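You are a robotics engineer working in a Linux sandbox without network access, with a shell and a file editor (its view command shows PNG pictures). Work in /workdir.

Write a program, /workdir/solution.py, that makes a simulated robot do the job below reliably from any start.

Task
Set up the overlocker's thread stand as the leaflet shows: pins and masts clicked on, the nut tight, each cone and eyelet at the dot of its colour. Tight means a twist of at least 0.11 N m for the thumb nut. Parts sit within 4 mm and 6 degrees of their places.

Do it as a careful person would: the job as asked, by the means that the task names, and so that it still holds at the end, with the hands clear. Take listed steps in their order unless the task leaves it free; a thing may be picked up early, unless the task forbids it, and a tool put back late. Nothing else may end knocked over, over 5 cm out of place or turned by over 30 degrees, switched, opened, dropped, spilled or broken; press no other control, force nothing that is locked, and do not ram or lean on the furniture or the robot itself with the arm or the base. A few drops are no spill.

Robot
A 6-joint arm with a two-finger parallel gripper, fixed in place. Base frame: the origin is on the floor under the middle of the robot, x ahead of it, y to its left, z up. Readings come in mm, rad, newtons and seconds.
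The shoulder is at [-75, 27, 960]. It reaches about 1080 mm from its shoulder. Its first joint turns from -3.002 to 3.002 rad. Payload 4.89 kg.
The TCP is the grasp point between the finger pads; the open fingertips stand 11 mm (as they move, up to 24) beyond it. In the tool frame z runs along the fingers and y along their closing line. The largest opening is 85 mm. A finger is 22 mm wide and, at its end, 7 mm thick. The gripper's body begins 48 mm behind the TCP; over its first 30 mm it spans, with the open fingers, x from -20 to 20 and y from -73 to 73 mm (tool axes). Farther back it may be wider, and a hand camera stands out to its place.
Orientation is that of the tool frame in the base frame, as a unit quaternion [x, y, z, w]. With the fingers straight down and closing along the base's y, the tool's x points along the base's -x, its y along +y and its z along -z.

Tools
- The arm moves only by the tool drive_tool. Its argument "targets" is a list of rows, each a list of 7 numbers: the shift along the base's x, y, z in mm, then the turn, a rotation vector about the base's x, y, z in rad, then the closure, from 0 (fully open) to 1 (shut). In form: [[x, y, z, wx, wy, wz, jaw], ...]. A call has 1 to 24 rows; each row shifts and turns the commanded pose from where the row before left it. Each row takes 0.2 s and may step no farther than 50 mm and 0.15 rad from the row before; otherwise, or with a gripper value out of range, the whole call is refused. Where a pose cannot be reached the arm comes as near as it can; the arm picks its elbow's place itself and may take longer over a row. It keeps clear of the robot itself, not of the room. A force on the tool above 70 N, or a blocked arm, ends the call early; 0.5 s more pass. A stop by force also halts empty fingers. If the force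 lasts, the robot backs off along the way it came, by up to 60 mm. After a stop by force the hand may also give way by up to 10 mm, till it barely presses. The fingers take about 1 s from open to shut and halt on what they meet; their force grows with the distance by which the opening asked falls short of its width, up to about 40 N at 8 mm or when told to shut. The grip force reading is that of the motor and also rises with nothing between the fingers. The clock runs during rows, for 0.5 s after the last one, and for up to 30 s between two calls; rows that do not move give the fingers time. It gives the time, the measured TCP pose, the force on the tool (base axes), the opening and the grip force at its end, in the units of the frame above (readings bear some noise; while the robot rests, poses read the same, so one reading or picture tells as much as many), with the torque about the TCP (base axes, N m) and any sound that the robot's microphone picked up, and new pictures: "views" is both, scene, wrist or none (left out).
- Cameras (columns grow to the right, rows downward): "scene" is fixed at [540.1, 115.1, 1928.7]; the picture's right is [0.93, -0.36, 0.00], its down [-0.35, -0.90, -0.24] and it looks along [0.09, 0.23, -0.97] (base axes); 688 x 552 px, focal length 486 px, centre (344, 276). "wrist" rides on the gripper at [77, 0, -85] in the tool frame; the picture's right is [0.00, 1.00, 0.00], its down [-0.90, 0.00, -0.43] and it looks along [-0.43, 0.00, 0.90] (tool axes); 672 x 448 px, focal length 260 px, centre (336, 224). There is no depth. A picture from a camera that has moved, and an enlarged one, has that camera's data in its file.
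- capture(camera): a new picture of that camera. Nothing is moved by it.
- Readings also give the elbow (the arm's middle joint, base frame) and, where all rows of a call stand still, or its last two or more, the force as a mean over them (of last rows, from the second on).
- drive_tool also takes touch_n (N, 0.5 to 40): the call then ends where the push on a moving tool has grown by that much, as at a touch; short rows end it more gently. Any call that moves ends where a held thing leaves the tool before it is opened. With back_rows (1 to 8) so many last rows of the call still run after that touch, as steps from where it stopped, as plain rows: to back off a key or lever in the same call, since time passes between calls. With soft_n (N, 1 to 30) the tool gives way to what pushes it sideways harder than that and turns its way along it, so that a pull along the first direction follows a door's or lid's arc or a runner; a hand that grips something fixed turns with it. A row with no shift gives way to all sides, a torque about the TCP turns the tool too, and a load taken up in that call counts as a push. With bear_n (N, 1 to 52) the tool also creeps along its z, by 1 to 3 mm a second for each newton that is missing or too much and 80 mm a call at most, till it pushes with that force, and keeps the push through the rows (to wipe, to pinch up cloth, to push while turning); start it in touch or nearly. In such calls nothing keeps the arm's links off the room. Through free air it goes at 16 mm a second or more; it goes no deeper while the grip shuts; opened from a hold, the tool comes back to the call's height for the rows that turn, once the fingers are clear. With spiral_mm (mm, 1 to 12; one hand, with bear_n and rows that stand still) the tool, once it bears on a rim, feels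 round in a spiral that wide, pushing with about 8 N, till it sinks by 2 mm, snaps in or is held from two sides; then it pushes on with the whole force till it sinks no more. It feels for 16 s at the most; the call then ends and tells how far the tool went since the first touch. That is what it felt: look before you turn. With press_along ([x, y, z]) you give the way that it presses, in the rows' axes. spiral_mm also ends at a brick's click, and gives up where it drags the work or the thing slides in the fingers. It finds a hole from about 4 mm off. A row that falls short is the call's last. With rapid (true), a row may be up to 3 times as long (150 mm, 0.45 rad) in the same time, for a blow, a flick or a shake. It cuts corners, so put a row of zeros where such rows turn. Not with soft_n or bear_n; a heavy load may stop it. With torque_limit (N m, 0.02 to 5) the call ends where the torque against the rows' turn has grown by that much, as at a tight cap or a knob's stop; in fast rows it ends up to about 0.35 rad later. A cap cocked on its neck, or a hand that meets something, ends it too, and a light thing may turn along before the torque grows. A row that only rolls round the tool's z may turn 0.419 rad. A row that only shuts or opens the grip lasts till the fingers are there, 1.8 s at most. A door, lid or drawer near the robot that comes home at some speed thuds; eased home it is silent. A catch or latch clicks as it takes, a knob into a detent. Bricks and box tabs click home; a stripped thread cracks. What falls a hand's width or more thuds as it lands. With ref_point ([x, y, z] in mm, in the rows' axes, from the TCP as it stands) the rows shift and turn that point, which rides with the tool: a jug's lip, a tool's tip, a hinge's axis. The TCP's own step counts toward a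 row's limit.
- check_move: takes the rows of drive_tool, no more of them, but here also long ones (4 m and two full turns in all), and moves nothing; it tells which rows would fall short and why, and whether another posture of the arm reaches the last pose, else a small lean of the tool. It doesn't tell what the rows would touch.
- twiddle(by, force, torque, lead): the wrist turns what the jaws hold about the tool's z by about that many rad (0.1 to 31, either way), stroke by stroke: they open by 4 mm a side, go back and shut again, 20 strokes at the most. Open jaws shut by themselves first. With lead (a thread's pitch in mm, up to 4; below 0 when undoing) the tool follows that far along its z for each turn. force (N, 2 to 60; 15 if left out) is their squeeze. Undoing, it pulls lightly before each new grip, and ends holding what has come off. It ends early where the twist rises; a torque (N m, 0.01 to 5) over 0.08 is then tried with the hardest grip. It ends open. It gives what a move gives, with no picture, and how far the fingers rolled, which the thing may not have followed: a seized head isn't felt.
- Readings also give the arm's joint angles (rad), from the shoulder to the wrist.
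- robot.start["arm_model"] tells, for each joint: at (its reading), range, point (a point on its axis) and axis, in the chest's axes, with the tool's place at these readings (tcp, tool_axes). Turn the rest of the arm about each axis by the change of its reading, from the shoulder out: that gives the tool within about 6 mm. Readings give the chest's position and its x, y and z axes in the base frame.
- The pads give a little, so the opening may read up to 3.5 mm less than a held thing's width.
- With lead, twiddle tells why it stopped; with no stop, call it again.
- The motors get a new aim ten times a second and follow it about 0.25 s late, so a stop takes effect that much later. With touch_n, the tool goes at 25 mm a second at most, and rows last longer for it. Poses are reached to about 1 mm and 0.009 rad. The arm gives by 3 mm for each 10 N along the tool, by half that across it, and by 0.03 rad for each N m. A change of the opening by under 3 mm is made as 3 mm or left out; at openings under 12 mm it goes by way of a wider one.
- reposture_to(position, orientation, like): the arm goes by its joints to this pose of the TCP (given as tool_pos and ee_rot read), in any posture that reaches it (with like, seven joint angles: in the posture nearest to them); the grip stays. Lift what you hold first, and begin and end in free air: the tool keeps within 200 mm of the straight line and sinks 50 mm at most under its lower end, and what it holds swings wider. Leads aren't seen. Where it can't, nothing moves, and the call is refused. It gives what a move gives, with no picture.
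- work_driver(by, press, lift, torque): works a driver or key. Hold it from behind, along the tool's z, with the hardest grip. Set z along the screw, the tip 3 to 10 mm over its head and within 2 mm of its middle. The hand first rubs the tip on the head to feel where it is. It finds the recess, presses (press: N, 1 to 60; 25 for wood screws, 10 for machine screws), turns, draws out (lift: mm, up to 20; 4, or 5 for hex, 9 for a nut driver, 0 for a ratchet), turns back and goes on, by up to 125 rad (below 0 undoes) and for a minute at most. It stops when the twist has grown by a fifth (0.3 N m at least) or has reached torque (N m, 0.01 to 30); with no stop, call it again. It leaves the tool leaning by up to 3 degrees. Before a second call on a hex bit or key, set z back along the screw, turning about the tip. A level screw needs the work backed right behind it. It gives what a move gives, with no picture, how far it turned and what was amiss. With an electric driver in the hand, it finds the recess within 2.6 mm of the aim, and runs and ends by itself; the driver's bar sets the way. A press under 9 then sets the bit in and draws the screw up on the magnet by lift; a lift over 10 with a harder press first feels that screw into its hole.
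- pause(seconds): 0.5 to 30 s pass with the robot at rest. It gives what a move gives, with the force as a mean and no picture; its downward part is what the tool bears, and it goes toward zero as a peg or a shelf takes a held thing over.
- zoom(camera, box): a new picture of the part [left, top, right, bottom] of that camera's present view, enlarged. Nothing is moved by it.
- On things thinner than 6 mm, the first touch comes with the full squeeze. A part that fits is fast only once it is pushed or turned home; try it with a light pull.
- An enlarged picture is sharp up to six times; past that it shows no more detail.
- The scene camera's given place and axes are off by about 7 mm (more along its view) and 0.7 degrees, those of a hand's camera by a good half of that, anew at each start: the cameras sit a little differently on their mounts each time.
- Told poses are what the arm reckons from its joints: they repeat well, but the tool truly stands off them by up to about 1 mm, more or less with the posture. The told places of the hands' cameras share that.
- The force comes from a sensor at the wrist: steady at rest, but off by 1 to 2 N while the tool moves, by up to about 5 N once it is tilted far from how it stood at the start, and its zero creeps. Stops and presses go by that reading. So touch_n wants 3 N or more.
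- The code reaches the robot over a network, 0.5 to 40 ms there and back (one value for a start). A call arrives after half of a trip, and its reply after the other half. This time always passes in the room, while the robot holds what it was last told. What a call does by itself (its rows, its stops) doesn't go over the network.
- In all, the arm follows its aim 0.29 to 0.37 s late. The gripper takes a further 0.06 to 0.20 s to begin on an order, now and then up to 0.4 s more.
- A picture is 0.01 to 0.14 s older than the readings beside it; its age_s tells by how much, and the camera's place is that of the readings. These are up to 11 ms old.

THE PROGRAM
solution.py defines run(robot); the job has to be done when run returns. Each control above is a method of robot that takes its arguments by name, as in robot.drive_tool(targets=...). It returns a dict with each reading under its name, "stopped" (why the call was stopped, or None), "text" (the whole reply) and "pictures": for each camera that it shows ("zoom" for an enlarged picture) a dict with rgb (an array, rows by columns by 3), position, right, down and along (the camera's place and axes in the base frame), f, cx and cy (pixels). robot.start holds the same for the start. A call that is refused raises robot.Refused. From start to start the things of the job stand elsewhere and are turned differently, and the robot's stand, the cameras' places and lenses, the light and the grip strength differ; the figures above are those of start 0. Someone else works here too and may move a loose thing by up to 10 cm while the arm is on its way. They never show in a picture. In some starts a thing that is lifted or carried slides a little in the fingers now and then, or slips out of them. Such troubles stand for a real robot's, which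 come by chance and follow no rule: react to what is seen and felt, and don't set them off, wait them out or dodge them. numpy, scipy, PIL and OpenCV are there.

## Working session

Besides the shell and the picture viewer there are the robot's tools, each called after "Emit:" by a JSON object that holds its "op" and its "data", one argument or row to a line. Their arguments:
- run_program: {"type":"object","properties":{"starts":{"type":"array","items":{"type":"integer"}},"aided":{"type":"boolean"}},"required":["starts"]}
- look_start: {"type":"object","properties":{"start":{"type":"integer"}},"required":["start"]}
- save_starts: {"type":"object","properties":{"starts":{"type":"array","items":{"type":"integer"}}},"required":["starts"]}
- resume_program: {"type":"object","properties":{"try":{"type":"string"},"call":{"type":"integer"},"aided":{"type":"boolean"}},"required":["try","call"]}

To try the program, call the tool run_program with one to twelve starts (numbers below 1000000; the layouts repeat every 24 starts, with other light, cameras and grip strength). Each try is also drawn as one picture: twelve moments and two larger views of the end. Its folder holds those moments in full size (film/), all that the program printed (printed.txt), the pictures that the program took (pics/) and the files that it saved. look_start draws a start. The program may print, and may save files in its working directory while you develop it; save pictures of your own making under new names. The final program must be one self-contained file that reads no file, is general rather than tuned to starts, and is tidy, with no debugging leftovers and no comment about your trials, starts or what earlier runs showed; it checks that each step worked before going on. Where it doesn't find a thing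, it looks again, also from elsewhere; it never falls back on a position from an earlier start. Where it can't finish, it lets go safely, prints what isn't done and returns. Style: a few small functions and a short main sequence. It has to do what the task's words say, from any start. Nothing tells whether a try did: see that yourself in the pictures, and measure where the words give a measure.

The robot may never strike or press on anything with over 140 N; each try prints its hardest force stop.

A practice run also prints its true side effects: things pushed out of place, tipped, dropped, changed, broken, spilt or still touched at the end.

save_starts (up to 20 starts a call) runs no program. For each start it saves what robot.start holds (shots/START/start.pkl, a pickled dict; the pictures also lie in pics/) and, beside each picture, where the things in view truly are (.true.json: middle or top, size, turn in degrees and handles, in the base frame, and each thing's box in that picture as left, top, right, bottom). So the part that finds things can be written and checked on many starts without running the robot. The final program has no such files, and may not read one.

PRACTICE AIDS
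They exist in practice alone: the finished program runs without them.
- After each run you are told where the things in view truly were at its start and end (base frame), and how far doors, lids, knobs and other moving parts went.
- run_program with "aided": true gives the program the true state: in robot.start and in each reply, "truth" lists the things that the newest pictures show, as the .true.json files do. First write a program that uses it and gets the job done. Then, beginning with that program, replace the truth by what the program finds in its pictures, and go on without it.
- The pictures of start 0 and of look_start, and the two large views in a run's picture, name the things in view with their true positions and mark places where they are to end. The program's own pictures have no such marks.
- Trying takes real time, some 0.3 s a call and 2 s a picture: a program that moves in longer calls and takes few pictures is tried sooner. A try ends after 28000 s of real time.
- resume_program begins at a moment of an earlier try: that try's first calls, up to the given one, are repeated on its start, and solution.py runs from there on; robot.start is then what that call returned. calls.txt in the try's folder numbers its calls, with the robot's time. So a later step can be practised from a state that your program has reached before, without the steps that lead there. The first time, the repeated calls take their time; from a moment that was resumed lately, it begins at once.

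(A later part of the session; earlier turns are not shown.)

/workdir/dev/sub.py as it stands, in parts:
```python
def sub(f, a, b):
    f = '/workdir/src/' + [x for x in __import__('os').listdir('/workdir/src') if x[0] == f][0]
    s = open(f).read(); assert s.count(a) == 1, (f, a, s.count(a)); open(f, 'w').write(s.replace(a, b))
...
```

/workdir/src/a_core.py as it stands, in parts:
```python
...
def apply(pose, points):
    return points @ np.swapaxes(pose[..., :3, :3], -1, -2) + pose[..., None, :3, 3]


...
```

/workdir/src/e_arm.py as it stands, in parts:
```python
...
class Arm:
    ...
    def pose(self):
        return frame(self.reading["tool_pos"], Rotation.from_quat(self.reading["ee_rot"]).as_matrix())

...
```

```bash
cd /workdir && cat build.py dev/hooks.py dev/lib.py dev/tp.py dev/sub.py dev/mont.py
```

```text
"""build.py final | dev [stop N] [resume TRY CALL] [extra FILE]"""
import sys, glob, base64, zlib, re
a = sys.argv[1:]
s = ''.join(open(f).read() for f in sorted(glob.glob('/workdir/src/*.py')))
if a[0] == 'final':
    s = ''.join(l for l in s.splitlines(True) if '#DEV' not in l).replace('RESTORE(job) or ', '')
else:
    stop = a[a.index('stop') + 1] if 'stop' in a else None
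    state, c0 = '', 0
    if 'resume' in a:
        t, c0 = a[a.index('resume') + 1:][:2]
        state = base64.b64encode(zlib.compress(open(f'/workdir/runs/{t}/state{c0}.pkl', 'rb').read())).decode()
    s += f"\nMAX_SETBACKS = {a[a.index(chr(115)+chr(98)) + 1] if chr(115)+chr(98) in a else 3}"
    s += f'\nSTOP_AFTER = {stop}\nCALL0 = {c0}\nSTATE = "{state}"\n' + open('/workdir/dev/hooks.py').read()
    if 'extra' in a: s += open(a[a.index('extra') + 1]).read()
open('/workdir/solution.py', 'w').write(s)
compile(s, 'solution.py', 'exec'); print(len(s.splitlines()), 'lines')


# ---- development hooks
import pickle, base64, time, traceback, zlib
np.set_printoptions(precision=2, suppress=True, linewidth=220)
_D = dict(calls=0, truth=[], t0=time.time(), n=0)
_PARTS = {p.name: p for p in [BASE, PIN, HOLDER, MAST, EXTENSION, BAR, NUT, *CONES.values()]}
_SEATS = [s for step in LEAFLET for s in step]
def TRUTH(thing):
    if not _D['truth']: return ''
    t = min(_D['truth'], key=lambda t: norm(np.array(t['centre']) - thing.middle))
    return f"| true {t['name']} {np.array(t['centre']) - thing.middle} yaw {t['yaw']} tilt {t.get('tilt')} z {t.get('foot_top_z')}"
def CHECKPOINT(job):
    r = job.room
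    st = dict(room={k: v for k, v in vars(r).items() if k not in ('things', 'base')}, base=r.base.pose, mount=job.arm.mount, opening=job.arm.opening,
              things=[(t.part.name, t.pose, _SEATS.index(t.seat) if t.seat else None) for t in r.things], reading={k: v for k, v in job.arm.reading.items() if k != 'pictures'})
    pickle.dump(st, open(f"state{_D['calls']}.pkl", 'wb'))
    print(f"@call {_D['calls']} clock {job.arm.reading['clock']} real {time.time() - _D['t0']:.0f} cpu {time.process_time():.0f}")
    if STOP_AFTER is not None:
        _D['n'] += 1
        if _D['n'] > STOP_AFTER: raise SystemExit
def RESTORE(job):
    if not STATE: return False
    st = pickle.loads(zlib.decompress(base64.b64decode(STATE))); r = job.room
    vars(r).update(st['room']); r.base.pose = st['base']; job.arm.mount = st['mount']; job.arm.opening = st['opening']; job.arm.reading = st['reading']
    for t, (n, p, s) in zip(r.things, st['things']): t.pose, t.seat = p, None if s is None else _SEATS[s]
    _D['calls'] = CALL0
    return True
class _Spy:
    def __init__(s, robot):
        s.robot, s.Refused, s.start = robot, robot.Refused, robot.start
        if STATE: s.start = dict(s.start, pictures=dict(scene=dict(rgb=np.full((40, 40, 3), 99, np.uint8), position=[0, 0, 2000], right=[1, 0, 0], down=[0, -1, 0], along=[0, 0, -1], f=1, cx=1, cy=1)))
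    def __getattr__(s, name):
        def call(**kw):
            r = getattr(s.robot, name)(**kw); _D['calls'] += 1; _D['last'] = r.get('text')
            if r.get('pictures') and 'truth' in r: _D['truth'] = r['truth']
            if r.get('stopped') and 'touch_n' not in kw and 'bear_n' not in kw or r.get('heard') not in (None, 'snap'): print('   !', _D['calls'], name, r['stopped'], r.get('heard'))
            return r
        return call
_run = run
def run(robot):
    try: _run(_Spy(robot))
    except SystemExit: pass
    except Exception: print(traceback.format_exc()[-700:], _D.get('last'))
    print(f"end calls {_D['calls']} real {time.time() - _D['t0']:.0f} cpu {time.process_time():.0f}")
_locate = locate
def locate(view, part, pose, pivot, spread, *a, **k):
    out = _locate(view, part, pose, pivot, spread, *a, **k)
    with open('fits.pkl', 'ab') as f:
        pickle.dump(dict(call=_D['calls'], cam=view.pose, hidden=zlib.compress(view.hidden.tobytes(), 1), part=part.name, pose=pose, pivot=pivot, spread=spread, out=out, truth=_D['truth']), f)
    return out
_restore = RESTORE
def RESTORE(job):
    ok = _restore(job)
    if ok: job.room.move_base(job.room.base.pose)
    return ok
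def SETBACK(job):
    _D['s'] = _D.get('s', 0) + 1
    print('   last:', str(_D.get('last'))[:300].replace('\n', ' | '))
    if _D['s'] > MAX_SETBACKS: raise SystemExit
_restore2 = RESTORE
def RESTORE(job):
    ok = _restore2(job); job.has_bearings = ok
    return ok
import pickle,time,sys,glob,os,json
exec(''.join(open(f).read() for f in sorted(glob.glob('/workdir/src/*.py'))))
np.set_printoptions(precision=2, suppress=True, linewidth=220)
TRUTH=lambda t:''
CHECKPOINT=SETBACK=lambda j:0
PARTS={p.name:p for p in [BASE,PIN,HOLDER,MAST,EXTENSION,BAR,NUT,*CONES.values()]}
SEATS=[s for st in LEAFLET for s in st]
def pic(f):
    j=json.load(open(f[:-4]+'.json')); j['rgb']=cv2.imread(f)[...,::-1].copy(); return j
def hand(f,mount=np.eye(4),width=85):
    v=View.of(pic(f)); tool=v.pose@inv(CAMERA); v.pose=v.pose@mount
    return v.without(apply(tool,box_corners(hand_boxes(width)))),tool
def state(f):
    st=pickle.load(open(f,'rb')); r=Room.__new__(Room); vars(r).update(st['room']); r.base=Thing(BASE,st['base'])
    r.things=[Thing(PARTS[n],p,None if s is None else SEATS[s]) for n,p,s in st['things']]
    return r,st
def draw(v,items,out,k=3,box=None):
    im=cv2.resize(np.uint8(np.clip(v.rgb,0,255))[...,::-1],None,fx=k,fy=k,interpolation=cv2.INTER_CUBIC)
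    allp=[]
    for n,(part,pose) in enumerate(items):
        p=outline(v,part,pose)[0]
        px=(v.project(apply(pose,p))+.5)*k-.5; allp.append(px)
        for x,y in px: cv2.circle(im,(int(x*16),int(y*16)),12,[(255,0,255),(0,255,0),(0,0,255)][n%3],-1,cv2.LINE_AA,4)
    if box is True:
        p=np.concatenate(allp); lo=np.maximum(p.min(0)-20*k,0).astype(int); hi=(p.max(0)+20*k).astype(int); im=im[lo[1]:hi[1],lo[0]:hi[0]]
    elif box: im=im[box[1]*k:box[3]*k,box[0]*k:box[2]*k]
    cv2.imwrite(out,im)
import zlib
def fits(run):
    out=[]
    ps=[(f,json.load(open(f[:-4]+'.json'))) for f in sorted(glob.glob(f"runs/{run}/pics/*wrist.png"),key=lambda f:int(os.path.basename(f).split("_")[0]))]
    with open(f'runs/{run}/fits.pkl','rb') as f:
        while True:
            try: d=pickle.load(f)
            except EOFError: break
            out.append(d)
    calls=sorted({d['call'] for d in out})
    res=[]; k=0; last=None
    for d in out:
        if d['call']!=last:
            k0=k
            while k<len(ps) and (norm(np.array(ps[k][1]['position'])-d['cam'][:3,3])>8 or norm(np.array(ps[k][1]['along'])-d['cam'][:3,2])>.02): k+=1
            if k==len(ps): k=k0; continue
            cur=k; k+=1; last=d['call']
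        v=View.of(pic(ps[cur][0])); d['tool']=v.pose@inv(CAMERA); v.pose=d['cam']; v.hidden=np.frombuffer(zlib.decompress(d['hidden']),np.uint8).reshape(448,672).copy()
        d['view']=v; d['file']=ps[cur][0]; d['part']=PARTS[d['part']]; res.append(d)
    return res
exec(open('/workdir/dev/lib.py').read())
def room_of(s):
    f=f'dev/room{s}.pkl'
    if not os.path.exists(f):
        L=pickle.load(open(f'runs/007_start{s}/log.pkl','rb')); GT=pickle.load(open('dev/gt7.pkl','rb'))
        full=L[1][1]['pictures']['scene']; t=[r['pictures']['zoom'] for k,r in L if k=='tile']
        big=cv2.resize(full['rgb'],None,fx=2,fy=2); q=[big[y:y+552,x:x+688] for x in (0,688) for y in (0,552)]
        ims=[a['rgb']*(blurred(b,8)+4)/(blurred(a['rgb'],8)+4) for a,b in zip(t,q)]
        v=View.of(dict(t[0],rgb=np.hstack([np.vstack(ims[:2]),np.vstack(ims[2:])]))); v.pose=v.pose@twist(GT[s][0])
        r=Room(View.of(full)); t0=time.time(); g=r.ground(v); r.find_base(g); r.recognise(g); r.map_table(g); print('survey',time.time()-t0)
        pickle.dump((dict((k,x) for k,x in vars(r).items() if k not in('things','base')),r.base.pose,[t.pose for t in r.things]),open(f,'wb'))
    d,b,ps=pickle.load(open(f,'rb')); r=Room.__new__(Room); vars(r).update(d); r.base=Thing(BASE,b)
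    r.things=[Thing(seat.part,p) for seat,p in zip([x for st in LEAFLET for x in st],ps)]
    return r
TRACKS=[]
class FakeArm(Arm):
    def __init__(s): s.j=np.array([1.5,-.08,2.03,1.95,1.57,0]); s.opening=s.w=85.; s.rows=0; s.sounds=''
    joints=property(lambda s:s.j); width=property(lambda s:s.w); pose=property(lambda s:skeleton(s.j)[-1])
    def drive(s,rows,**k): s.rows+=len(rows)
    def follow(s,path,strides):
        j=s.j; s.j=j; p=s.pose
        try: Arm.follow(s,path,strides)
        except Setback: pass
        s.j=path[-1]
        if s.job.held: TRACKS.append(apply(skeleton(path)[-1]@s.job.hold,s.job.held.part.middle)[:,0])
    def hand_view(s): return None,None
    class robot: Refused=KeyError
class Dry(Job):
    def __init__(s,room): s.room=room; s.arm=FakeArm(); s.arm.job=s; s.held=None; s.has_bearings=True
    def examine(s,thing): s.arm.opening=85; s.look_at(thing.middle)
    def take(s,thing,m):
        s.arm.opening=m.width+m.askew+STRADDLE; s.travel(raised(m.pick,rise_over(m.pick,s.arm.opening,thing.points)))
        s.held,s.hold,s.arm.w=thing,inv(m.grasp),m.width; s.arm.j=joints_for(raised(m.pick,30))
    def put(s,goal):
        t=s.held; t.pose=goal; s.held=None; tool=goal@inv(s.hold)
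        s.arm.opening=s.arm.width+RELEASE; s.arm.j=joints_for(raised(tool,rise_over(tool,s.arm.opening,t.points))); return t
    def set_down(s,goal): s.travel(raised(goal,25)@inv(s.hold)); s.put(goal)
    def put_on(s,seat,goal):
        w=s.approach(seat,raised(goal,s.room.seat_pose(seat)[2,3]+seat.part.depth+HOVER-goal[2,3])@inv(s.hold)); t=s.put(goal); t.seat=seat; t.pose=s.room.seat_pose(seat)
        if w is not None: s.arm.j=w[-1]
        s.look_at(t.middle)
    def search_for(s,p): raise Setback('lost')
def SETBACK(j): raise SystemExit
if __name__=='__main__':
  for s in map(int,sys.argv[1:]):
    job=Dry(room_of(s)); t0=time.time(); print('== start',s,len(job.room.clutter),len(job.room.spots)); TRACKS.clear()
    pts=np.concatenate([t.points for t in job.room.known])
    try:
        for step in LEAFLET: job.complete(step)
        job.park()
    except SystemExit: print('FAILED')
    print('time',time.time()-t0,'rows',job.arm.rows)
    im=np.full((900,1000,3),255,np.uint8); c=job.room.base.middle[:2]; P=lambda p:tuple(np.int32((p[:2]-c)*[.8,-.8]+[500,450]).tolist())
    for p in job.room.spots: cv2.circle(im,P(p),2,(200,230,250),-1)
    for p in pts[::2]: cv2.circle(im,P(p),1,(150,150,150),-1)
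    for tr in TRACKS:
        for a,b in pairwise(tr): h=np.clip((a[2]-780)/200,0,1); cv2.line(im,P(a),P(b),(int(255*(1-h)),0,int(255*h)),2)
    cv2.imwrite(f'pics/t{s}.png',im)
def sub(f, a, b):
    f = '/workdir/src/' + [x for x in __import__('os').listdir('/workdir/src') if x[0] == f][0]
    s = open(f).read(); assert s.count(a) == 1, (f, a, s.count(a)); open(f, 'w').write(s.replace(a, b))
def cut(f, a, b, new):
    f = '/workdir/src/' + [x for x in __import__('os').listdir('/workdir/src') if x[0] == f][0]
    s = open(f).read(); assert s.count(a) == 1, (a, s.count(a)); i = s.index(a); j = s.index(b, i + 1) if b else len(s); open(f, 'w').write(s[:i] + new + s[j:])
import sys, cv2, numpy as np
out, cols, scale = sys.argv[1], int(sys.argv[2]), float(sys.argv[3])
ims=[cv2.imread(f) for f in sys.argv[4:]]
h=max(i.shape[0] for i in ims); w=max(i.shape[1] for i in ims)
t=[]
for f,i in zip(sys.argv[4:],ims):
    c=np.zeros((h,w,3),np.uint8); c[:i.shape[0],:i.shape[1]]=i
    c=cv2.resize(c,None,fx=scale,fy=scale,interpolation=cv2.INTER_AREA)
    cv2.putText(c,f.split('/')[-1][:-4],(3,13),0,0.45,(255,0,255),1); t.append(c)
while len(t)%cols: t.append(t[0]*0)
cv2.imwrite(out,np.vstack([np.hstack(t[i:i+cols]) for i in range(0,len(t),cols)]))
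```

```bash
cd /workdir && python3 - <<'E'
exec(open('dev/sub.py').read())
sub('a',"return points @ np.swapaxes(pose[..., :3, :3], -1, -2)","return np.atleast_2d(points) @ np.swapaxes(pose[..., :3, :3], -1, -2)")
E
(timeout 550 python3 dev/tp.py 1 > /tmp/tp1.txt 2>&1 &  timeout 550 python3 dev/tp.py 3 > /tmp/tp3.txt 2>&1; wait); cut -c1-230 /tmp/tp1.txt | tail -70; tail -5 /tmp/tp3.txt | cut -c1-230
```

```text
<string>:1535: RuntimeWarning: invalid value encountered in arccos
== start 1 2292 1084
   plan spool pin cost 281 w 8 askew 0.0 up 1 lean 49->50 q [ 1.37  0.94  1.59  2.89  2.36 -2.06] -> [1.08 0.85 2.01 3.73 1.6  0.02]
   route 10 nodes of 70 least 19 lows [29 36 22 23 41]
   plan spool pin cost 0 w 8 askew 0.0 up 1 lean 0->0 q [1.07 0.75 1.49 2.23 1.57 0.03] -> [ 0.62  1.16  0.63  1.79  1.57 -0.09]
   route 15 nodes of 726 least 16 lows [30 32 33 35 36 36 36 36]
   plan spool pin cost 295 w 8 askew 0.0 up 1 lean 39->60 q [1.09 0.79 1.51 1.86 2.1  2.32] -> [ 1.35  0.98  1.75  3.49  2.39 -2.48]
   route 15 nodes of 280 least 16 lows [30 38 55 16 15 21 34 24]
   plan spool pin cost 0 w 8 askew 0.0 up 1 lean nan->0 q [ 1.07  0.75  1.49  2.23  1.57 -0.06] -> [0.53 1.09 0.78 1.87 1.57 0.08]
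   route 17 nodes of 804 least 16 lows [30 31 32 33 34 35 35 36 36]
   plan spool pin cost 322 w 8 askew 0.0 up 1 lean 29->70 q [0.88 0.82 1.4  1.94 1.98 2.2 ] -> [0.4  1.13 0.95 0.97 0.88 0.31]
   route 14 nodes of 219 least 20 lows [30 33 45 38 42 24 45]
   plan spool pin cost 0 w 8 askew 0.0 up 1 lean 0->0 q [ 0.67  0.66  1.65  2.31  1.57 -0.03] -> [ 0.44  1.04  0.88  1.92  1.57 -0.01]
   route 11 nodes of 380 least 16 lows [30 32 34 36 36 36]
   plan spool pin cost 365 w 8 askew 0.0 up -0 lean 2->2 q [0.84 0.7  1.66 2.36 1.6  1.37] -> [0.93 0.69 1.69 2.4  1.58 0.23]
   route 6 nodes of 20 least 18 lows [30 28 26]
   plan spool pin cost 280 w 8 askew 0.0 up 1 lean 44->55 q [0.88 1.08 0.87 1.21 1.45 0.13] -> [ 0.86  0.88  2.11  3.94  1.42 -0.11]
   route 16 nodes of 170 least 21 lows [30 32 19 27 22 37 39 26]
   plan spool pin cost 0 w 8 askew 0.0 up 1 lean 0->0 q [ 0.92  0.7   1.59  2.28  1.57 -0.13] -> [ 0.35  1.02  0.92  1.94  1.57 -0.1 ]
   route 17 nodes of 830 least 16 lows [30 31 32 33 34 35 35 36 36]
   plan cone holder cost 0 w 50 askew 0.0 up 1 lean 0->0 q [-0.04  0.98  1.11  2.09  1.57 -0.04] -> [ 0.62  1.18  0.64  1.82  1.57 -0.35]
   route 21 nodes of 1573 least 16 lows [28 34 41 48 54 29 36 43 50 89 92]
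   plan cone holder cost 1 w 50 askew 0.0 up 1 lean 0->0 q [ 0.19  1.18  0.68  1.87  1.57 -0.07] -> [ 0.53  1.1   0.79  1.89  1.57 -0.7 ]
   route 13 nodes of 765 least 16 lows [28 40 52 63 75 86 92]
   plan cone holder cost 1 w 50 askew 0.0 up 1 lean 0->0 q [0.38 0.58 1.9  2.48 1.57 0.12] -> [0.44 1.05 0.89 1.94 1.57 0.78]
   route 11 nodes of 788 least 16 lows [ 28  40  53  66 111  92]
   plan cone holder cost 9 w 50 askew 0.0 up 1 lean 15->15 q [ 0.12  1.35  0.42  2.03  1.53 -0.13] -> [ 0.29  0.95  1.16  2.26  1.36 -0.93]
   route 12 nodes of 642 least 16 lows [30 44 25 38 50 93]
   plan long mast cost 551 w 32 askew 17.0 up -0 lean 40->39 q [0.19 1.54 0.22 2.43 1.82 0.57] -> [0.22 0.84 1.71 3.02 2.1  0.79]
   route 12 nodes of 135 least 17 lows [27 22 19 49 51 22]
   plan long mast cost 286 w 12 askew 0.0 up 1 lean 46->50 q [-0.13  1.28  0.5   1.07  1.18  0.42] -> [0.04 0.81 1.99 3.67 1.6  0.02]
   route 16 nodes of 416 least 21 lows [30 42 34 42 36 49 46 28]
   plan long mast cost 6 w 12 askew 0.0 up 1 lean 0->0 q [0.03 0.7  1.45 2.15 1.57 0.03] -> [0.49 0.85 1.13 1.98 1.57 0.04]
   route 13 nodes of 560 least 16 lows [29 33 36 39 42 45 48]
   plan mast extension cost 95 w 12 askew 0.0 up 1 lean 50->50 q [-0.14  1.23  0.93  2.81  0.95 -0.65] -> [0.5  0.7  1.75 3.32 1.61 0.03]
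   route 20 nodes of 1934 least 16 lows [ 30  41  21  34  47  29  44  59 105 153]
   plan guide bar cost 35 w 22 askew 0.0 up 1 lean 0->0 q [0.35 0.71 1.64 2.35 1.57 1.16] -> [0.49 0.75 0.97 1.72 1.57 1.61]
   route 10 nodes of 1341 least 4 lows [ 29 100 175 222 238]
   plan thumb nut cost 7 w 26 askew 0.0 up 1 lean 0->0 q [-0.14  1.1   0.84  1.95  1.57  0.12] -> [ 0.49  0.75  0.94  1.69  1.57 -0.48]
   route 22 nodes of 1981 least 16 lows [ 29  21  44  35  26  48  39  61  83 168 242]
   plan blue cone cost 118 w 45 askew 0.0 up 1 lean 0->0 q [ 1.    0.88  1.05  1.93  1.57 -0.05] -> [ 0.62  1.11  0.51  1.62  1.57 -0.09]
   route 11 nodes of 561 least 16 lows [ 44  57 134 147 128 107]
   plan red cone cost 110 w 45 askew 0.0 up 1 lean 5->5 q [0.82 1.17 0.47 1.57 1.52 0.56] -> [0.53 1.11 0.5  1.52 1.56 0.08]
   route 21 nodes of 936 least 20 lows [ 43  51  91  34  42  50  57  64 104 108 108]
   plan green cone cost 88 w 45 askew 0.0 up 1 lean 10->10 q [0.8  0.85 1.07 1.74 1.57 0.02] -> [ 0.47  1.14  0.47  1.45  1.66 -0.5 ]
   route 19 nodes of 842 least 21 lows [ 44  53  62  39  48  56  64  40  75 107]
   plan yellow cone cost 33 w 53 askew 0.0 up 1 lean 20->20 q [ 0.98  1.04  0.96  2.36  1.55 -0.06] -> [ 0.27  1.13  0.6   1.5   1.31 -2.31]
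   route 29 nodes of 1632 least 19 lows [ 44  42  42  43  46  50  55  60  34  41  49  59  38  44 108]
time 81.88834762573242 rows 1131
   plan green cone cost 16 w 48 askew 0.0 up 1 lean 20->20 q [0.84 0.64 1.7  2.69 1.59 0.05] -> [ 0.47  0.85  1.18  2.09  1.23 -1.38]
   route 17 nodes of 1214 least 21 lows [ 44  48  56  34  47  61  77  96 128]
   plan yellow cone cost 18 w 48 askew 0.0 up 1 lean 25->25 q [ 0.75  1.24  0.54  2.15  1.34 -0.52] -> [ 0.42  0.65  1.6   2.43  1.17 -1.15]
   route 18 nodes of 782 least 21 lows [44 52 37 52 34 46 56 96 96]
time 73.15470600128174 rows 1102
```

```bash
cd /workdir && python3 dev/mont.py pics/m.png 2 0.8 pics/t1.png pics/t3.png; cut -c1-200 /tmp/tp3.txt | grep -v plan | head -40
```

```text
== start 3 2388 1008
   route 16 nodes of 339 least 22 lows [29 41 33 41 35 48 46 28]
   route 19 nodes of 1133 least 16 lows [30 31 33 34 35 36 36 36 36 36]
   route 15 nodes of 361 least 25 lows [30 37 28 39 40 29 36 24]
   route 10 nodes of 302 least 16 lows [30 33 35 36 36]
   route 16 nodes of 275 least 22 lows [29 26 29 42 36 44 34 36]
   route 16 nodes of 607 least 16 lows [30 31 32 33 33 34 35 35]
   route 10 nodes of 58 least 18 lows [30 29 28 27 25]
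   route 13 nodes of 208 least 16 lows [30 42 40 28 38 38 25]
   route 13 nodes of 543 least 16 lows [30 30 31 32 33 34 36]
   route 19 nodes of 1683 least 13 lows [30 35 73 48 23 30 38 46 86 93]
   route 14 nodes of 967 least 12 lows [28 38 48 27 37 47 88]
   route 13 nodes of 756 least 16 lows [28 38 48 27 37 81 92]
   route 23 nodes of 1531 least 15 lows [29 33 37 45 20 28 34 41 47 52 89 94]
   route 14 nodes of 231 least 21 lows [30 20 20 36 38 26 32]
   route 13 nodes of 859 least 16 lows [ 29  34  37  41  75 110  48]
   route 19 nodes of 1836 least 16 lows [ 30  44  26  40  23  37  52  99 113 153]
   route 19 nodes of 3054 least 4 lows [ 29  48  37  60 116 174 200 225 250 230]
   route 21 nodes of 1923 least 16 lows [ 29  20  42  32  21  43  64  85 170 254 242]
   route 19 nodes of 1431 least 17 lows [ 44  48  87 160 202 246 258 240 184 128]
   route 23 nodes of 1160 least 17 lows [ 43 110 146 118  63  43  56  70  55  64  64 128]
   route 17 nodes of 1214 least 21 lows [ 44  48  56  34  47  61  77  96 128]
   route 18 nodes of 782 least 21 lows [44 52 37 52 34 46 56 96 96]
time 73.15470600128174 rows 1102
```

View /workdir/pics/m.png

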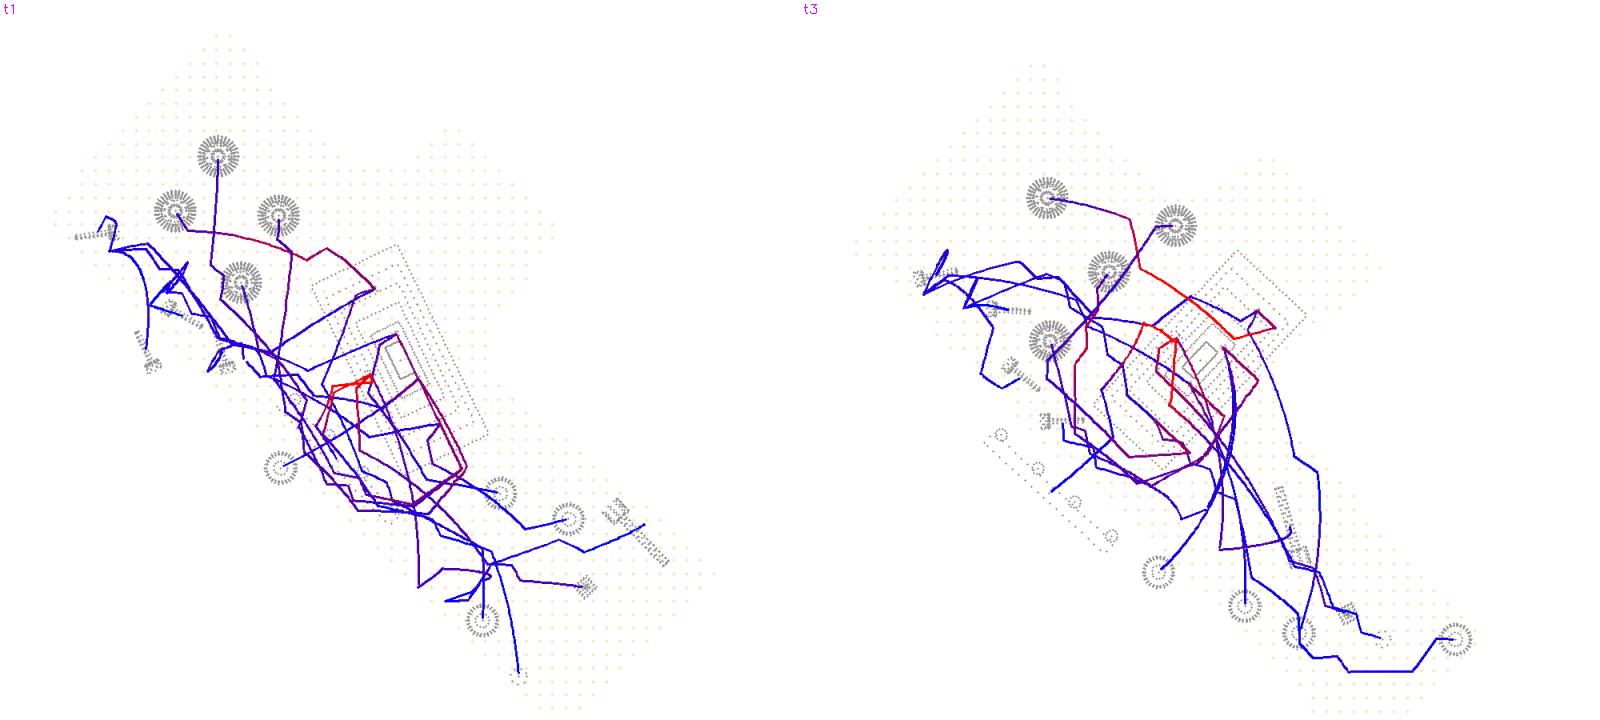

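```bash
cd /workdir && for r in 023_start0 024_start7 024_start1 025_start7 025_start1 025_start6 025_start3; do echo "=== $r"; grep -n -B3 -A7 "left the tool" runs/$r/printed.txt | grep -E "plan|last:|found|Setback|! " | cut -c1-210; done; ls runs/025_start3; tail -30 runs/025_start3/calls.txt | cut -c1-200
```

```text
=== 023_start0
=== 024_start7
59-   plan spool pin cost 349 w 8 askew 0.0 up 1 lean 24->75 q [-0.29  0.84  1.51  2.58  1.23 -0.95] -> [-1.1   0.74  1.9   1.53  0.62  0.38]
62:   ! 108 drive_tool stopped in row 24: the held thing left the tool; the commanded pose is now the measured one thud
63:Setback: the arm stopped short (stopped in row 24: the held thing left the tool; the commanded pose is now the measured one).
64-   last: clock: 236.2 | tool_pos: [532.5, -168.8, 950.8] | ee_rot: [0.657, 0.476, 0.518, -0.272] | ft_force: [2.8, -2.0, 4.2] | ft_torque: [-0.51, 0.47, 0.49] | gripper_width: 0.0 | gripper_force: 20.3 | joi
65-   found spool pin 0.84 [ 793.52 -248.19  749.06] -0.1
68-   plan spool pin cost 347 w 8 askew 0.0 up -0 lean 2->2 q [-0.38  0.53  2.01  2.56  1.57 -0.15] -> [-0.2   0.68  1.7   2.41  1.57  0.15]
171-   plan long mast cost 6 w 12 askew 0.0 up 1 lean 0->0 q [-1.52  0.68  1.48  2.16  1.57 -0.13] -> [-0.85  0.66  1.49  2.15  1.57 -0.13]
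174:   ! 323 drive_tool stopped in row 3: the held thing left the tool; the commanded pose is now the measured one None
175:Setback: the arm stopped short (stopped in row 3: the held thing left the tool; the commanded pose is now the measured one).
176-   last: clock: 616.9 | tool_pos: [226.8, -672.6, 909.6] | ee_rot: [0.641, 0.768, 0.002, 0.0] | ft_force: [-0.7, 0.5, 0.5] | ft_torque: [-0.07, -0.12, -0.01] | gripper_width: 0.0 | gripper_force: 20.3 | joi
177-   found long mast 0.77 [ 223.33 -688.15  802.95] 1.0
180-   plan long mast cost 6 w 12 askew 0.0 up 1 lean 0->0 q [-1.52  0.68  1.48  2.16  1.57 -0.13] -> [-0.85  0.66  1.49  2.15  1.57 -0.13]
204-   plan guide bar cost 34 w 22 askew 0.0 up 1 lean 0->0 q [-1.22  0.38  2.28  2.66  1.57  0.61] -> [-0.85  0.53  1.34  1.87  1.57 -1.7 ]
207:   ! 383 drive_tool stopped in row 2: the held thing left the tool; the commanded pose is now the measured one None
208-Setback: the guide bar did not come off the table.
209-   last: clock: 731.5 | tool_pos: [335.6, -367.3, 796.7] | ee_rot: [0.796, 0.605, -0.001, -0.003] | ft_force: [-0.6, 0.0, 1.0] | ft_torque: [-0.02, -0.11, 0.0] | gripper_width: 0.0 | gripper_force: 15.9 | j
=== 024_start1
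=== 025_start7
21-   plan spool pin cost 265 w 8 askew 0.0 up 1 lean 49->50 q [ 0.04  0.8   1.91  2.97  2.39 -1.93] -> [-0.17  0.81  2.15  3.83  1.71  0.12]
24:   ! 32 drive_tool stopped in row 20: the held thing left the tool; the commanded pose is now the measured one None
25:Setback: the arm stopped short (stopped in row 20: the held thing left the tool; the commanded pose is now the measured one).
26-   last: clock: 97.8 | tool_pos: [697.8, -8.9, 862.5] | ee_rot: [0.096, 0.91, -0.118, 0.386] | ft_force: [0.9, -2.0, 1.1] | ft_torque: [0.23, 0.26, 0.14] | gripper_width: 0.0 | gripper_force: 18.0 | joint an
27-   found spool pin 0.67 [ 711.76 -130.17  748.71] -0.1
30-   plan spool pin cost 270 w 8 askew 0.0 up 1 lean 49->50 q [-1.17  0.5   2.15  2.02  0.97  0.65] -> [-0.37  0.77  2.41  3.92  2.07  0.48]
146-   plan cone holder cost 1 w 50 askew 0.0 up 1 lean 5->5 q [-1.41  1.11  0.87  2.06  1.54 -0.36] -> [-1.04  0.61  1.78  2.47  1.61  0.47]
149:   ! 273 drive_tool stopped in row 12: the held thing left the tool; the commanded pose is now the measured one thud
150:Setback: the arm stopped short (stopped in row 12: the held thing left the tool; the commanded pose is now the measured one).
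151-   last: clock: 550.2 | tool_pos: [478.0, -487.5, 911.4] | ee_rot: [0.675, 0.737, -0.029, 0.03] | ft_force: [-0.8, -0.2, 0.3] | ft_torque: [0.02, -0.14, 0.04] | gripper_width: 0.0 | gripper_force: 10.2 | jo
152-   found cone holder 0.89 [ 460.57 -589.13  755.94] 1.0
155-   plan cone holder cost 1 w 50 askew 0.0 up 1 lean 0->0 q [-1.16  0.79  1.49  2.28  1.57  0.41] -> [-1.05  0.62  1.73  2.35  1.57  0.46]
=== 025_start1
133-   plan cone holder cost 7 w 50 askew 0.0 up 1 lean 15->15 q [ 0.12  1.34  0.45  2.05  1.53 -0.14] -> [ 0.28  0.94  1.17  2.26  1.36 -0.94]
136:   ! 245 drive_tool stopped in row 2: the held thing left the tool; the commanded pose is now the measured one None
137-Setback: the cone holder did not come off the table.
138-   last: clock: 478.4 | tool_pos: [990.3, 257.2, 795.0] | ee_rot: [-0.132, 0.983, 0.015, 0.13] | ft_force: [-0.7, -0.2, -0.7] | ft_torque: [0.04, -0.09, -0.02] | gripper_width: 41.5 | gripper_force: 13.5 | 
139-   found cone holder 0.89 [991.58 257.37 756.23] 1.0
142-   plan cone holder cost 7 w 50 askew 0.0 up 1 lean 15->15 q [ 0.12  1.34  0.45  2.05  1.53 -0.14] -> [ 0.28  0.94  1.17  2.26  1.36 -0.94]
176-   plan mast extension cost 95 w 12 askew 0.0 up 1 lean 50->50 q [-0.15  1.23  0.91  2.76  0.91 -0.72] -> [0.5  0.69 1.75 3.32 1.61 0.03]
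179:   ! 330 drive_tool stopped in row 12: the held thing left the tool; the commanded pose is now the measured one None
180:Setback: the arm stopped short (stopped in row 12: the held thing left the tool; the commanded pose is now the measured one).
181-   last: clock: 640.7 | tool_pos: [783.3, 429.6, 951.1] | ee_rot: [-0.252, 0.881, 0.099, 0.387] | ft_force: [-0.3, 2.0, -0.6] | ft_torque: [-0.12, -0.04, -0.21] | gripper_width: 0.0 | gripper_force: 24.2 | 
182-   found mast extension 0.70 [888.84 422.82 752.41] -0.0
185-   plan mast extension cost 316 w 12 askew 0.0 up 1 lean 27->65 q [0.44 1.42 0.27 1.79 2.03 1.34] -> [-0.23  1.16  0.82  1.01  0.85  0.42]
278-   plan yellow cone cost 32 w 53 askew 0.0 up 1 lean 20->20 q [ 0.98  1.04  0.97  2.36  1.55 -0.06] -> [ 0.29  1.21  0.43  1.35  1.37 -2.55]
281:   ! 565 drive_tool stopped in row 4: the held thing left the tool; the commanded pose is now the measured one None
282:Setback: the arm stopped short (stopped in row 4: the held thing left the tool; the commanded pose is now the measured one).
283-   last: clock: 1101.5 | tool_pos: [424.0, 791.3, 1009.7] | ee_rot: [-0.493, 0.853, 0.087, 0.149] | ft_force: [0.2, 0.2, -0.3] | ft_torque: [-0.03, 0.01, 0.0] | gripper_width: 12.8 | gripper_force: 0.9 | jo
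284-   found yellow cone 0.73 [493.57 898.26 766.72] -0.1
287-   plan yellow cone cost 384 w 53 askew 0.0 up -0 lean 28->28 q [0.99 1.4  0.42 2.32 1.57 0.  ] -> [0.95 0.78 1.78 3.04 1.69 0.22]
=== 025_start6
=== 025_start3
57-   plan spool pin cost 272 w 8 askew 0.0 up 1 lean 53->45 q [0.48 0.8  1.65 1.98 0.73 0.97] -> [ 0.85  0.7   2.27  3.74  1.43 -0.14]
60:   ! 103 drive_tool stopped in row 15: the held thing left the tool; the commanded pose is now the measured one None
61:Setback: the arm stopped short (stopped in row 15: the held thing left the tool; the commanded pose is now the measured one).
62-   last: clock: 222.7 | tool_pos: [356.0, 555.4, 845.9] | ee_rot: [-0.235, 0.94, 0.245, 0.032] | ft_force: [0.3, 0.4, 1.8] | ft_torque: [-0.19, -0.03, 0.03] | gripper_width: 0.0 | gripper_force: 31.2 | joint
63-   found spool pin 0.83 [380.56 571.34 748.72] -0.1
66-   plan spool pin cost 350 w 8 askew 0.0 up -0 lean 2->2 q [ 0.94  0.83  1.39  2.24  1.59 -2.15] -> [ 1.08  0.76  1.54  2.27  1.58 -0.32]
96-   plan spool pin cost 261 w 8 askew 0.0 up 1 lean 49->50 q [ 1.03  1.18  0.7   1.04  1.67 -0.08] -> [ 0.98  0.81  2.2   3.87  1.52 -0.04]
99:   ! 184 drive_tool stopped in row 1: the held thing left the tool; the commanded pose is now the measured one None
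100:Setback: the arm stopped short (stopped in row 1: the held thing left the tool; the commanded pose is now the measured one).
101-   last: clock: 374.2 | tool_pos: [297.9, 617.6, 805.8] | ee_rot: [-0.501, 0.762, -0.224, -0.342] | ft_force: [0.9, -1.5, -2.7] | ft_torque: [-0.08, 0.24, -0.22] | gripper_width: 0.0 | gripper_force: 32.6 |
102-   found spool pin 0.85 [294.68 618.36 748.72] -0.1
105-   plan spool pin cost 261 w 8 askew 0.0 up 1 lean 49->50 q [ 1.04  1.26  0.55  0.96  1.66 -0.08] -> [ 0.97  0.82  2.12  3.81  1.51 -0.05]
123-   plan cone holder cost 10 w 50 askew 0.0 up 1 lean 20->20 q [0.04 0.86 1.5  2.71 1.58 0.04] -> [0.62 1.27 0.57 2.19 1.59 0.06]
126:   ! 235 drive_tool stopped in row 17: the held thing left the tool; the commanded pose is now the measured one thud
127:Setback: the arm stopped short (stopped in row 17: the held thing left the tool; the commanded pose is now the measured one).
128-   last: clock: 467.3 | tool_pos: [760.0, 659.8, 902.2] | ee_rot: [-0.272, 0.946, 0.048, 0.167] | ft_force: [-0.5, 0.7, 0.6] | ft_torque: [-0.11, -0.04, 0.0] | gripper_width: 6.0 | gripper_force: 1.2 | join
129-   found cone holder 0.65 [780.2  626.87 767.96] 1.0
132-   plan cone holder cost 35 w 50 askew 0.0 up 1 lean 25->25 q [ 0.2   0.62  2.13  3.19  1.55 -0.05] -> [ 0.52  1.32  0.44  1.98  1.19 -1.04]
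calls.txt
film
film.png
fits.pkl
pics
printed.txt
solution.py
state0.pkl
state111.pkl
state125.pkl
state139.pkl
state161.pkl
state175.pkl
state192.pkl
state206.pkl
state226.pkl
state24.pkl
state244.pkl
state300.pkl
state354.pkl
state38.pkl
state400.pkl
state446.pkl
state59.pkl
state74.pkl
state94.pkl
449 951.8 s capture
450 954.2 s drive_tool
451 954.2 s capture
452 956.5 s drive_tool
453 960.4 s drive_tool
454 960.4 s capture
455 962.6 s drive_tool
456 964.4 s drive_tool
457 965.4 s drive_tool
458 970.0 s drive_tool
459 970.0 s capture
460 971.0 s drive_tool
461 973.6 s drive_tool
462 975.4 s drive_tool
463 976.4 s drive_tool
464 977.6 s drive_tool
465 977.6 s capture
466 978.7 s drive_tool
467 979.7 s drive_tool
468 982.2 s drive_tool
469 999.4 s drive_tool
470 1000.4 s drive_tool
471 1001.6 s drive_tool
472 1001.6 s capture
473 1002.7 s drive_tool
474 1005.3 s drive_tool
475 1022.5 s drive_tool
476 1023.5 s drive_tool
477 1024.7 s drive_tool
478 1025.5 s drive_tool
```

```bash
cd /workdir && ls runs/025_start3/pics | grep png | tr '\n' ' '; tail -60 runs/025_start3/printed.txt | cut -c1-220
```

```text
000_scene.png 000_wrist.png 002_scene.png 006_wrist.png 010_wrist.png 013_wrist.png 015_wrist.png 018_wrist.png 022_wrist.png 026_scene.png 027_zoom.png 028_zoom.png 029_zoom.png 030_zoom.png 033_wrist.png 037_wrist.png 051_wrist.png 054_wrist.png 061_wrist.png 074_wrist.png 077_wrist.png 080_wrist.png 095_wrist.png 099_wrist.png 105_wrist.png 116_wrist.png 119_wrist.png 122_wrist.png 132_scene.png 133_zoom.png 134_zoom.png 135_zoom.png 136_zoom.png 138_wrist.png 142_wrist.png 154_wrist.png 157_wrist.png 170_wrist.png 173_wrist.png 179_wrist.png 192_wrist.png 194_wrist.png 197_wrist.png 209_wrist.png 213_wrist.png 221_scene.png 222_zoom.png 223_zoom.png 224_zoom.png 225_zoom.png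 227_wrist.png 230_wrist.png 242_wrist.png 245_wrist.png 251_wrist.png 261_wrist.png 264_wrist.png 267_wrist.png 277_scene.png 278_zoom.png 279_zoom.png 280_zoom.png 281_zoom.png 283_wrist.png 286_wrist.png 291_wrist.png 302_wrist.png 318_wrist.png 332_wrist.png 337_scene.png 338_zoom.png 339_zoom.png 340_zoom.png 341_zoom.png 344_wrist.png 347_wrist.png 353_wrist.png 362_wrist.png 370_wrist.png 394_scene.png 395_zoom.png 396_zoom.png 397_zoom.png 398_zoom.png 401_wrist.png 405_wrist.png 411_wrist.png 418_wrist.png 437_wrist.png 442_scene.png 443_zoom.png 444_zoom.png 445_zoom.png 446_zoom.png 449_wrist.png 452_wrist.png 457_wrist.png 463_wrist.png 471_wrist.png 490_scene.png 491_zoom.png 492_zoom.png 493_zoom.png 494_zoom.png 497_wrist.png 499_wrist.png 502_wrist.png 507_wrist.png 513_wrist.png 521_wrist.png    touch [ 0.09 -0.14 20.95] [0.6, -0.4, 2.6] [-0.16, 0.06, 0.06]
      bear [766.3, 662.6, 798.9] [0.7, -1.0, 2.5] [-0.07, 0.08, 0.07] stopped in row 6: it sank and bears again, or is held from two sides; the commanded pose is now the measured one
   pressed [0.59 0.66 9.85] [0.7, -0.6, 2.3] 
   touch [0.59 0.56 9.75] [0.2, -1.2, 2.6] [-0.06, 0.03, 0.04]
      bear [766.4, 661.8, 792.2] [-0.6, -1.3, 1.8] [0.0, -0.1, -0.04] stopped in row 6: it sank and bears again, or is held from two sides; the commanded pose is now the measured one
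   pressed [0.69 0.06 3.35] [-0.7, -1.4, 1.9] 
   touch [0.79 0.16 2.65] [0.2, -1.1, 2.2] [-0.05, 0.0, 0.01]
      bear [766.5, 656.6, 782.6] [0.1, -0.3, 2.7] [-0.16, 0.0, 0.01] stopped in row 6: it sank and bears again, or is held from two sides; the commanded pose is now the measured one
   pressed [ 0.99 -5.34 -6.45] [0.4, -0.3, 2.9] 
   base 0.98 [ 0.37 -0.22  0.16]
   confirm cone holder 0.69 [-2.5  -6.98] | true cone holder [  0.3    1.26 -11.96] yaw -34.0 tilt 0 z [752.0, 784.0]
Setback: the cone holder is not where it should be.
   last: taken
@call 400 clock 838.2 real 1145 cpu 78
   examine cone holder 0.90 [685.47 333.75 755.96] moved [-0.06  1.95  0.  ] | true cone holder [0.53 1.25 0.04] yaw 167.0 tilt 0 z [740.0, 772.0]
   plan cone holder cost 37 w 50 askew 0.0 up 1 lean 25->25 q [ 0.29  0.75  1.82  3.    1.55 -0.05] -> [ 0.52  1.32  0.45  1.98  1.19 -1.05]
   confirm cone holder 0.90 [-0.46  0.31] | true cone holder [0.53 1.25 0.04] yaw 167.0 tilt 0 z [740.0, 772.0]
   grip 50.8 slip [ 0.02  0.02 -0.62] [-0.02  0.    0.29] force [0.3, -0.5, 1.5]
   hold 0.92 slide 0.1 | true cone holder [-0.18  0.6   0.36] yaw -122.0 tilt 0 z [834.0, 866.0]
   base 0.81 [-0.33  0.22 -0.2 ]
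   touch [ 0.42 -0.01 19.98] [0.2, 0.0, 2.5] [-0.15, 0.02, 0.03]
      bear [766.1, 662.3, 808.7] [-0.5, 0.0, 7.4] [-0.17, 0.09, 0.02] None
   pressed [ 0.42 -0.01 19.98] [0.3, 0.4, 4.9] 
   hold 0.92 slide -0.0 | true cone holder [0.1  0.5  0.18] yaw -122.0 tilt 0 z [833.0, 865.0]
   base 0.84 [ 0.01 -0.05 -0.01]
   touch [ 0.3   0.05 20.05] [0.7, -0.6, 2.6] [-0.09, 0.08, 0.05]
      bear [767.4, 664.6, 808.8] [-0.8, 0.2, 8.8] [0.11, 0.15, 0.02] None
   pressed [ 2.1   1.95 20.05] [-0.5, 0.5, 6.3] 
   hold 0.91 slide -0.0 | true cone holder [0.   1.43 0.39] yaw -122.0 tilt 1 z [831.0, 864.0]
   base 0.81 [ 0.69 -1.03  0.36]
   touch [ 0.98  0.32 20.32] [-0.5, -0.9, 3.0] [-0.03, -0.08, -0.01]
      bear [767.7, 664.1, 808.9] [-2.3, 0.5, 10.6] [-0.04, 0.0, 0.04] None
   pressed [ 2.18  1.82 20.12] [-1.8, -0.1, 6.6] 
Setback: the cone holder did not go home.
   last: clock: 920.2 | tool_pos: [765.6, 661.5, 857.0] | ee_rot: [0.705, -0.676, -0.154, -0.148] | ft_force: [-0.1, -0.5, 0.7] | mean force: [-0.33, -0.59, 0.9] | ft_torque: [0.01, -0.03, -0.01] | gripper_width: 50.8 | 
   down [ 0.66 -0.04  0.32]
@call 446 clock 940.9 real 1338 cpu 84
   examine cone holder 0.28 [775.92 619.63 767.96] moved [-4.28 -7.24  0.  ] | true cone holder [ 3.08 -5.63  0.04] yaw 142.0 tilt 0 z [752.0, 784.0]
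   examine cone holder 0.74 [778.85 613.74 767.96] moved [ 2.93 -5.89  0.  ] | true cone holder [0.15 0.26 0.04] yaw 142.0 tilt 0 z [752.0, 784.0]
   plan cone holder cost 56 w 50 askew 0.0 up 1 lean 35->35 q [ 0.41  1.29  0.57  1.97  0.97 -1.39] -> [0.62 1.19 0.89 2.69 1.61 0.05]
   confirm cone holder 0.77 [-0.02 -0.1 ] | true cone holder [0.15 0.26 0.04] yaw 142.0 tilt 0 z [752.0, 784.0]
   grip 50.4 slip [ 0.52 -0.04  0.34] [-0.13 -0.13 -0.04] force [0.9, -0.3, 3.3]
   hold 0.94 slide -0.1 | true cone holder [-0.07  0.64  0.01] yaw 69.0 tilt 0 z [834.0, 866.0]
   base 0.90 [-0.32  2.08 -0.77]
   touch [-0.15  0.35 19.81] [-2.1, -0.7, 3.0] [0.01, -0.07, 0.05]
      bear [764.0, 662.7, 809.4] [-2.2, -1.1, 7.4] [-0.03, -0.13, 0.04] None
   pressed [-0.15  0.25 19.71] [-1.7, -0.7, 5.0] 
   hold 0.93 slide -0.1 | true cone holder [ 0.02  0.5  -0.11] yaw 68.0 tilt 1 z [832.0, 865.0]
   base 0.91 [ 0.11  0.04 -0.01]
   touch [ 0.23 -0.08 20.04] [-1.0, -0.2, 3.4] [-0.06, 0.07, 0.07]
      bear [766.9, 659.8, 809.7] [-0.3, 1.3, 9.4] [0.02, -0.02, 0.11] None
   pressed [ 2.53 -2.98 19.94] [0.1, 0.6, 7.1] 
   hold 0.93 slide -0.0 | true cone holder [ 0.48  0.19 -0.24] yaw 68.0 tilt 0 z [830.0, 863.0]
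   base 0.90 [-0.17 -0.22  0.05]
   touch [ 0.67 -0.14 20.13] [0.3, 0.0, 2.9] [-0.07, 0.15, 0.1]
      bear [766.5, 659.5, 809.6] [-0.4, 2.0, 9.6] [-0.06, -0.01, 0.09] None
   pressed [ 2.27 -3.44 19.83] [-1.4, -0.7, 5.6] 
Setback: the cone holder did not go home.
   last: clock: 1025.5 | tool_pos: [763.7, 662.4, 858.0] | ee_rot: [-0.261, 0.918, 0.082, 0.287] | ft_force: [0.1, -1.5, 1.8] | mean force: [0.19, -1.45, 1.72] | ft_torque: [0.09, 0.12, 0.16] | gripper_width: 50.0 | grip
end calls 478 real 1521 cpu 88
```

```bash
cd /workdir/runs/025_start3/pics && python3 /workdir/dev/mont.py /workdir/pics/m.png 2 1 437_wrist.png 497_wrist.png 499_wrist.png 491_zoom.png 493_zoom.png 492_zoom.png
```

```text
(no output)
```

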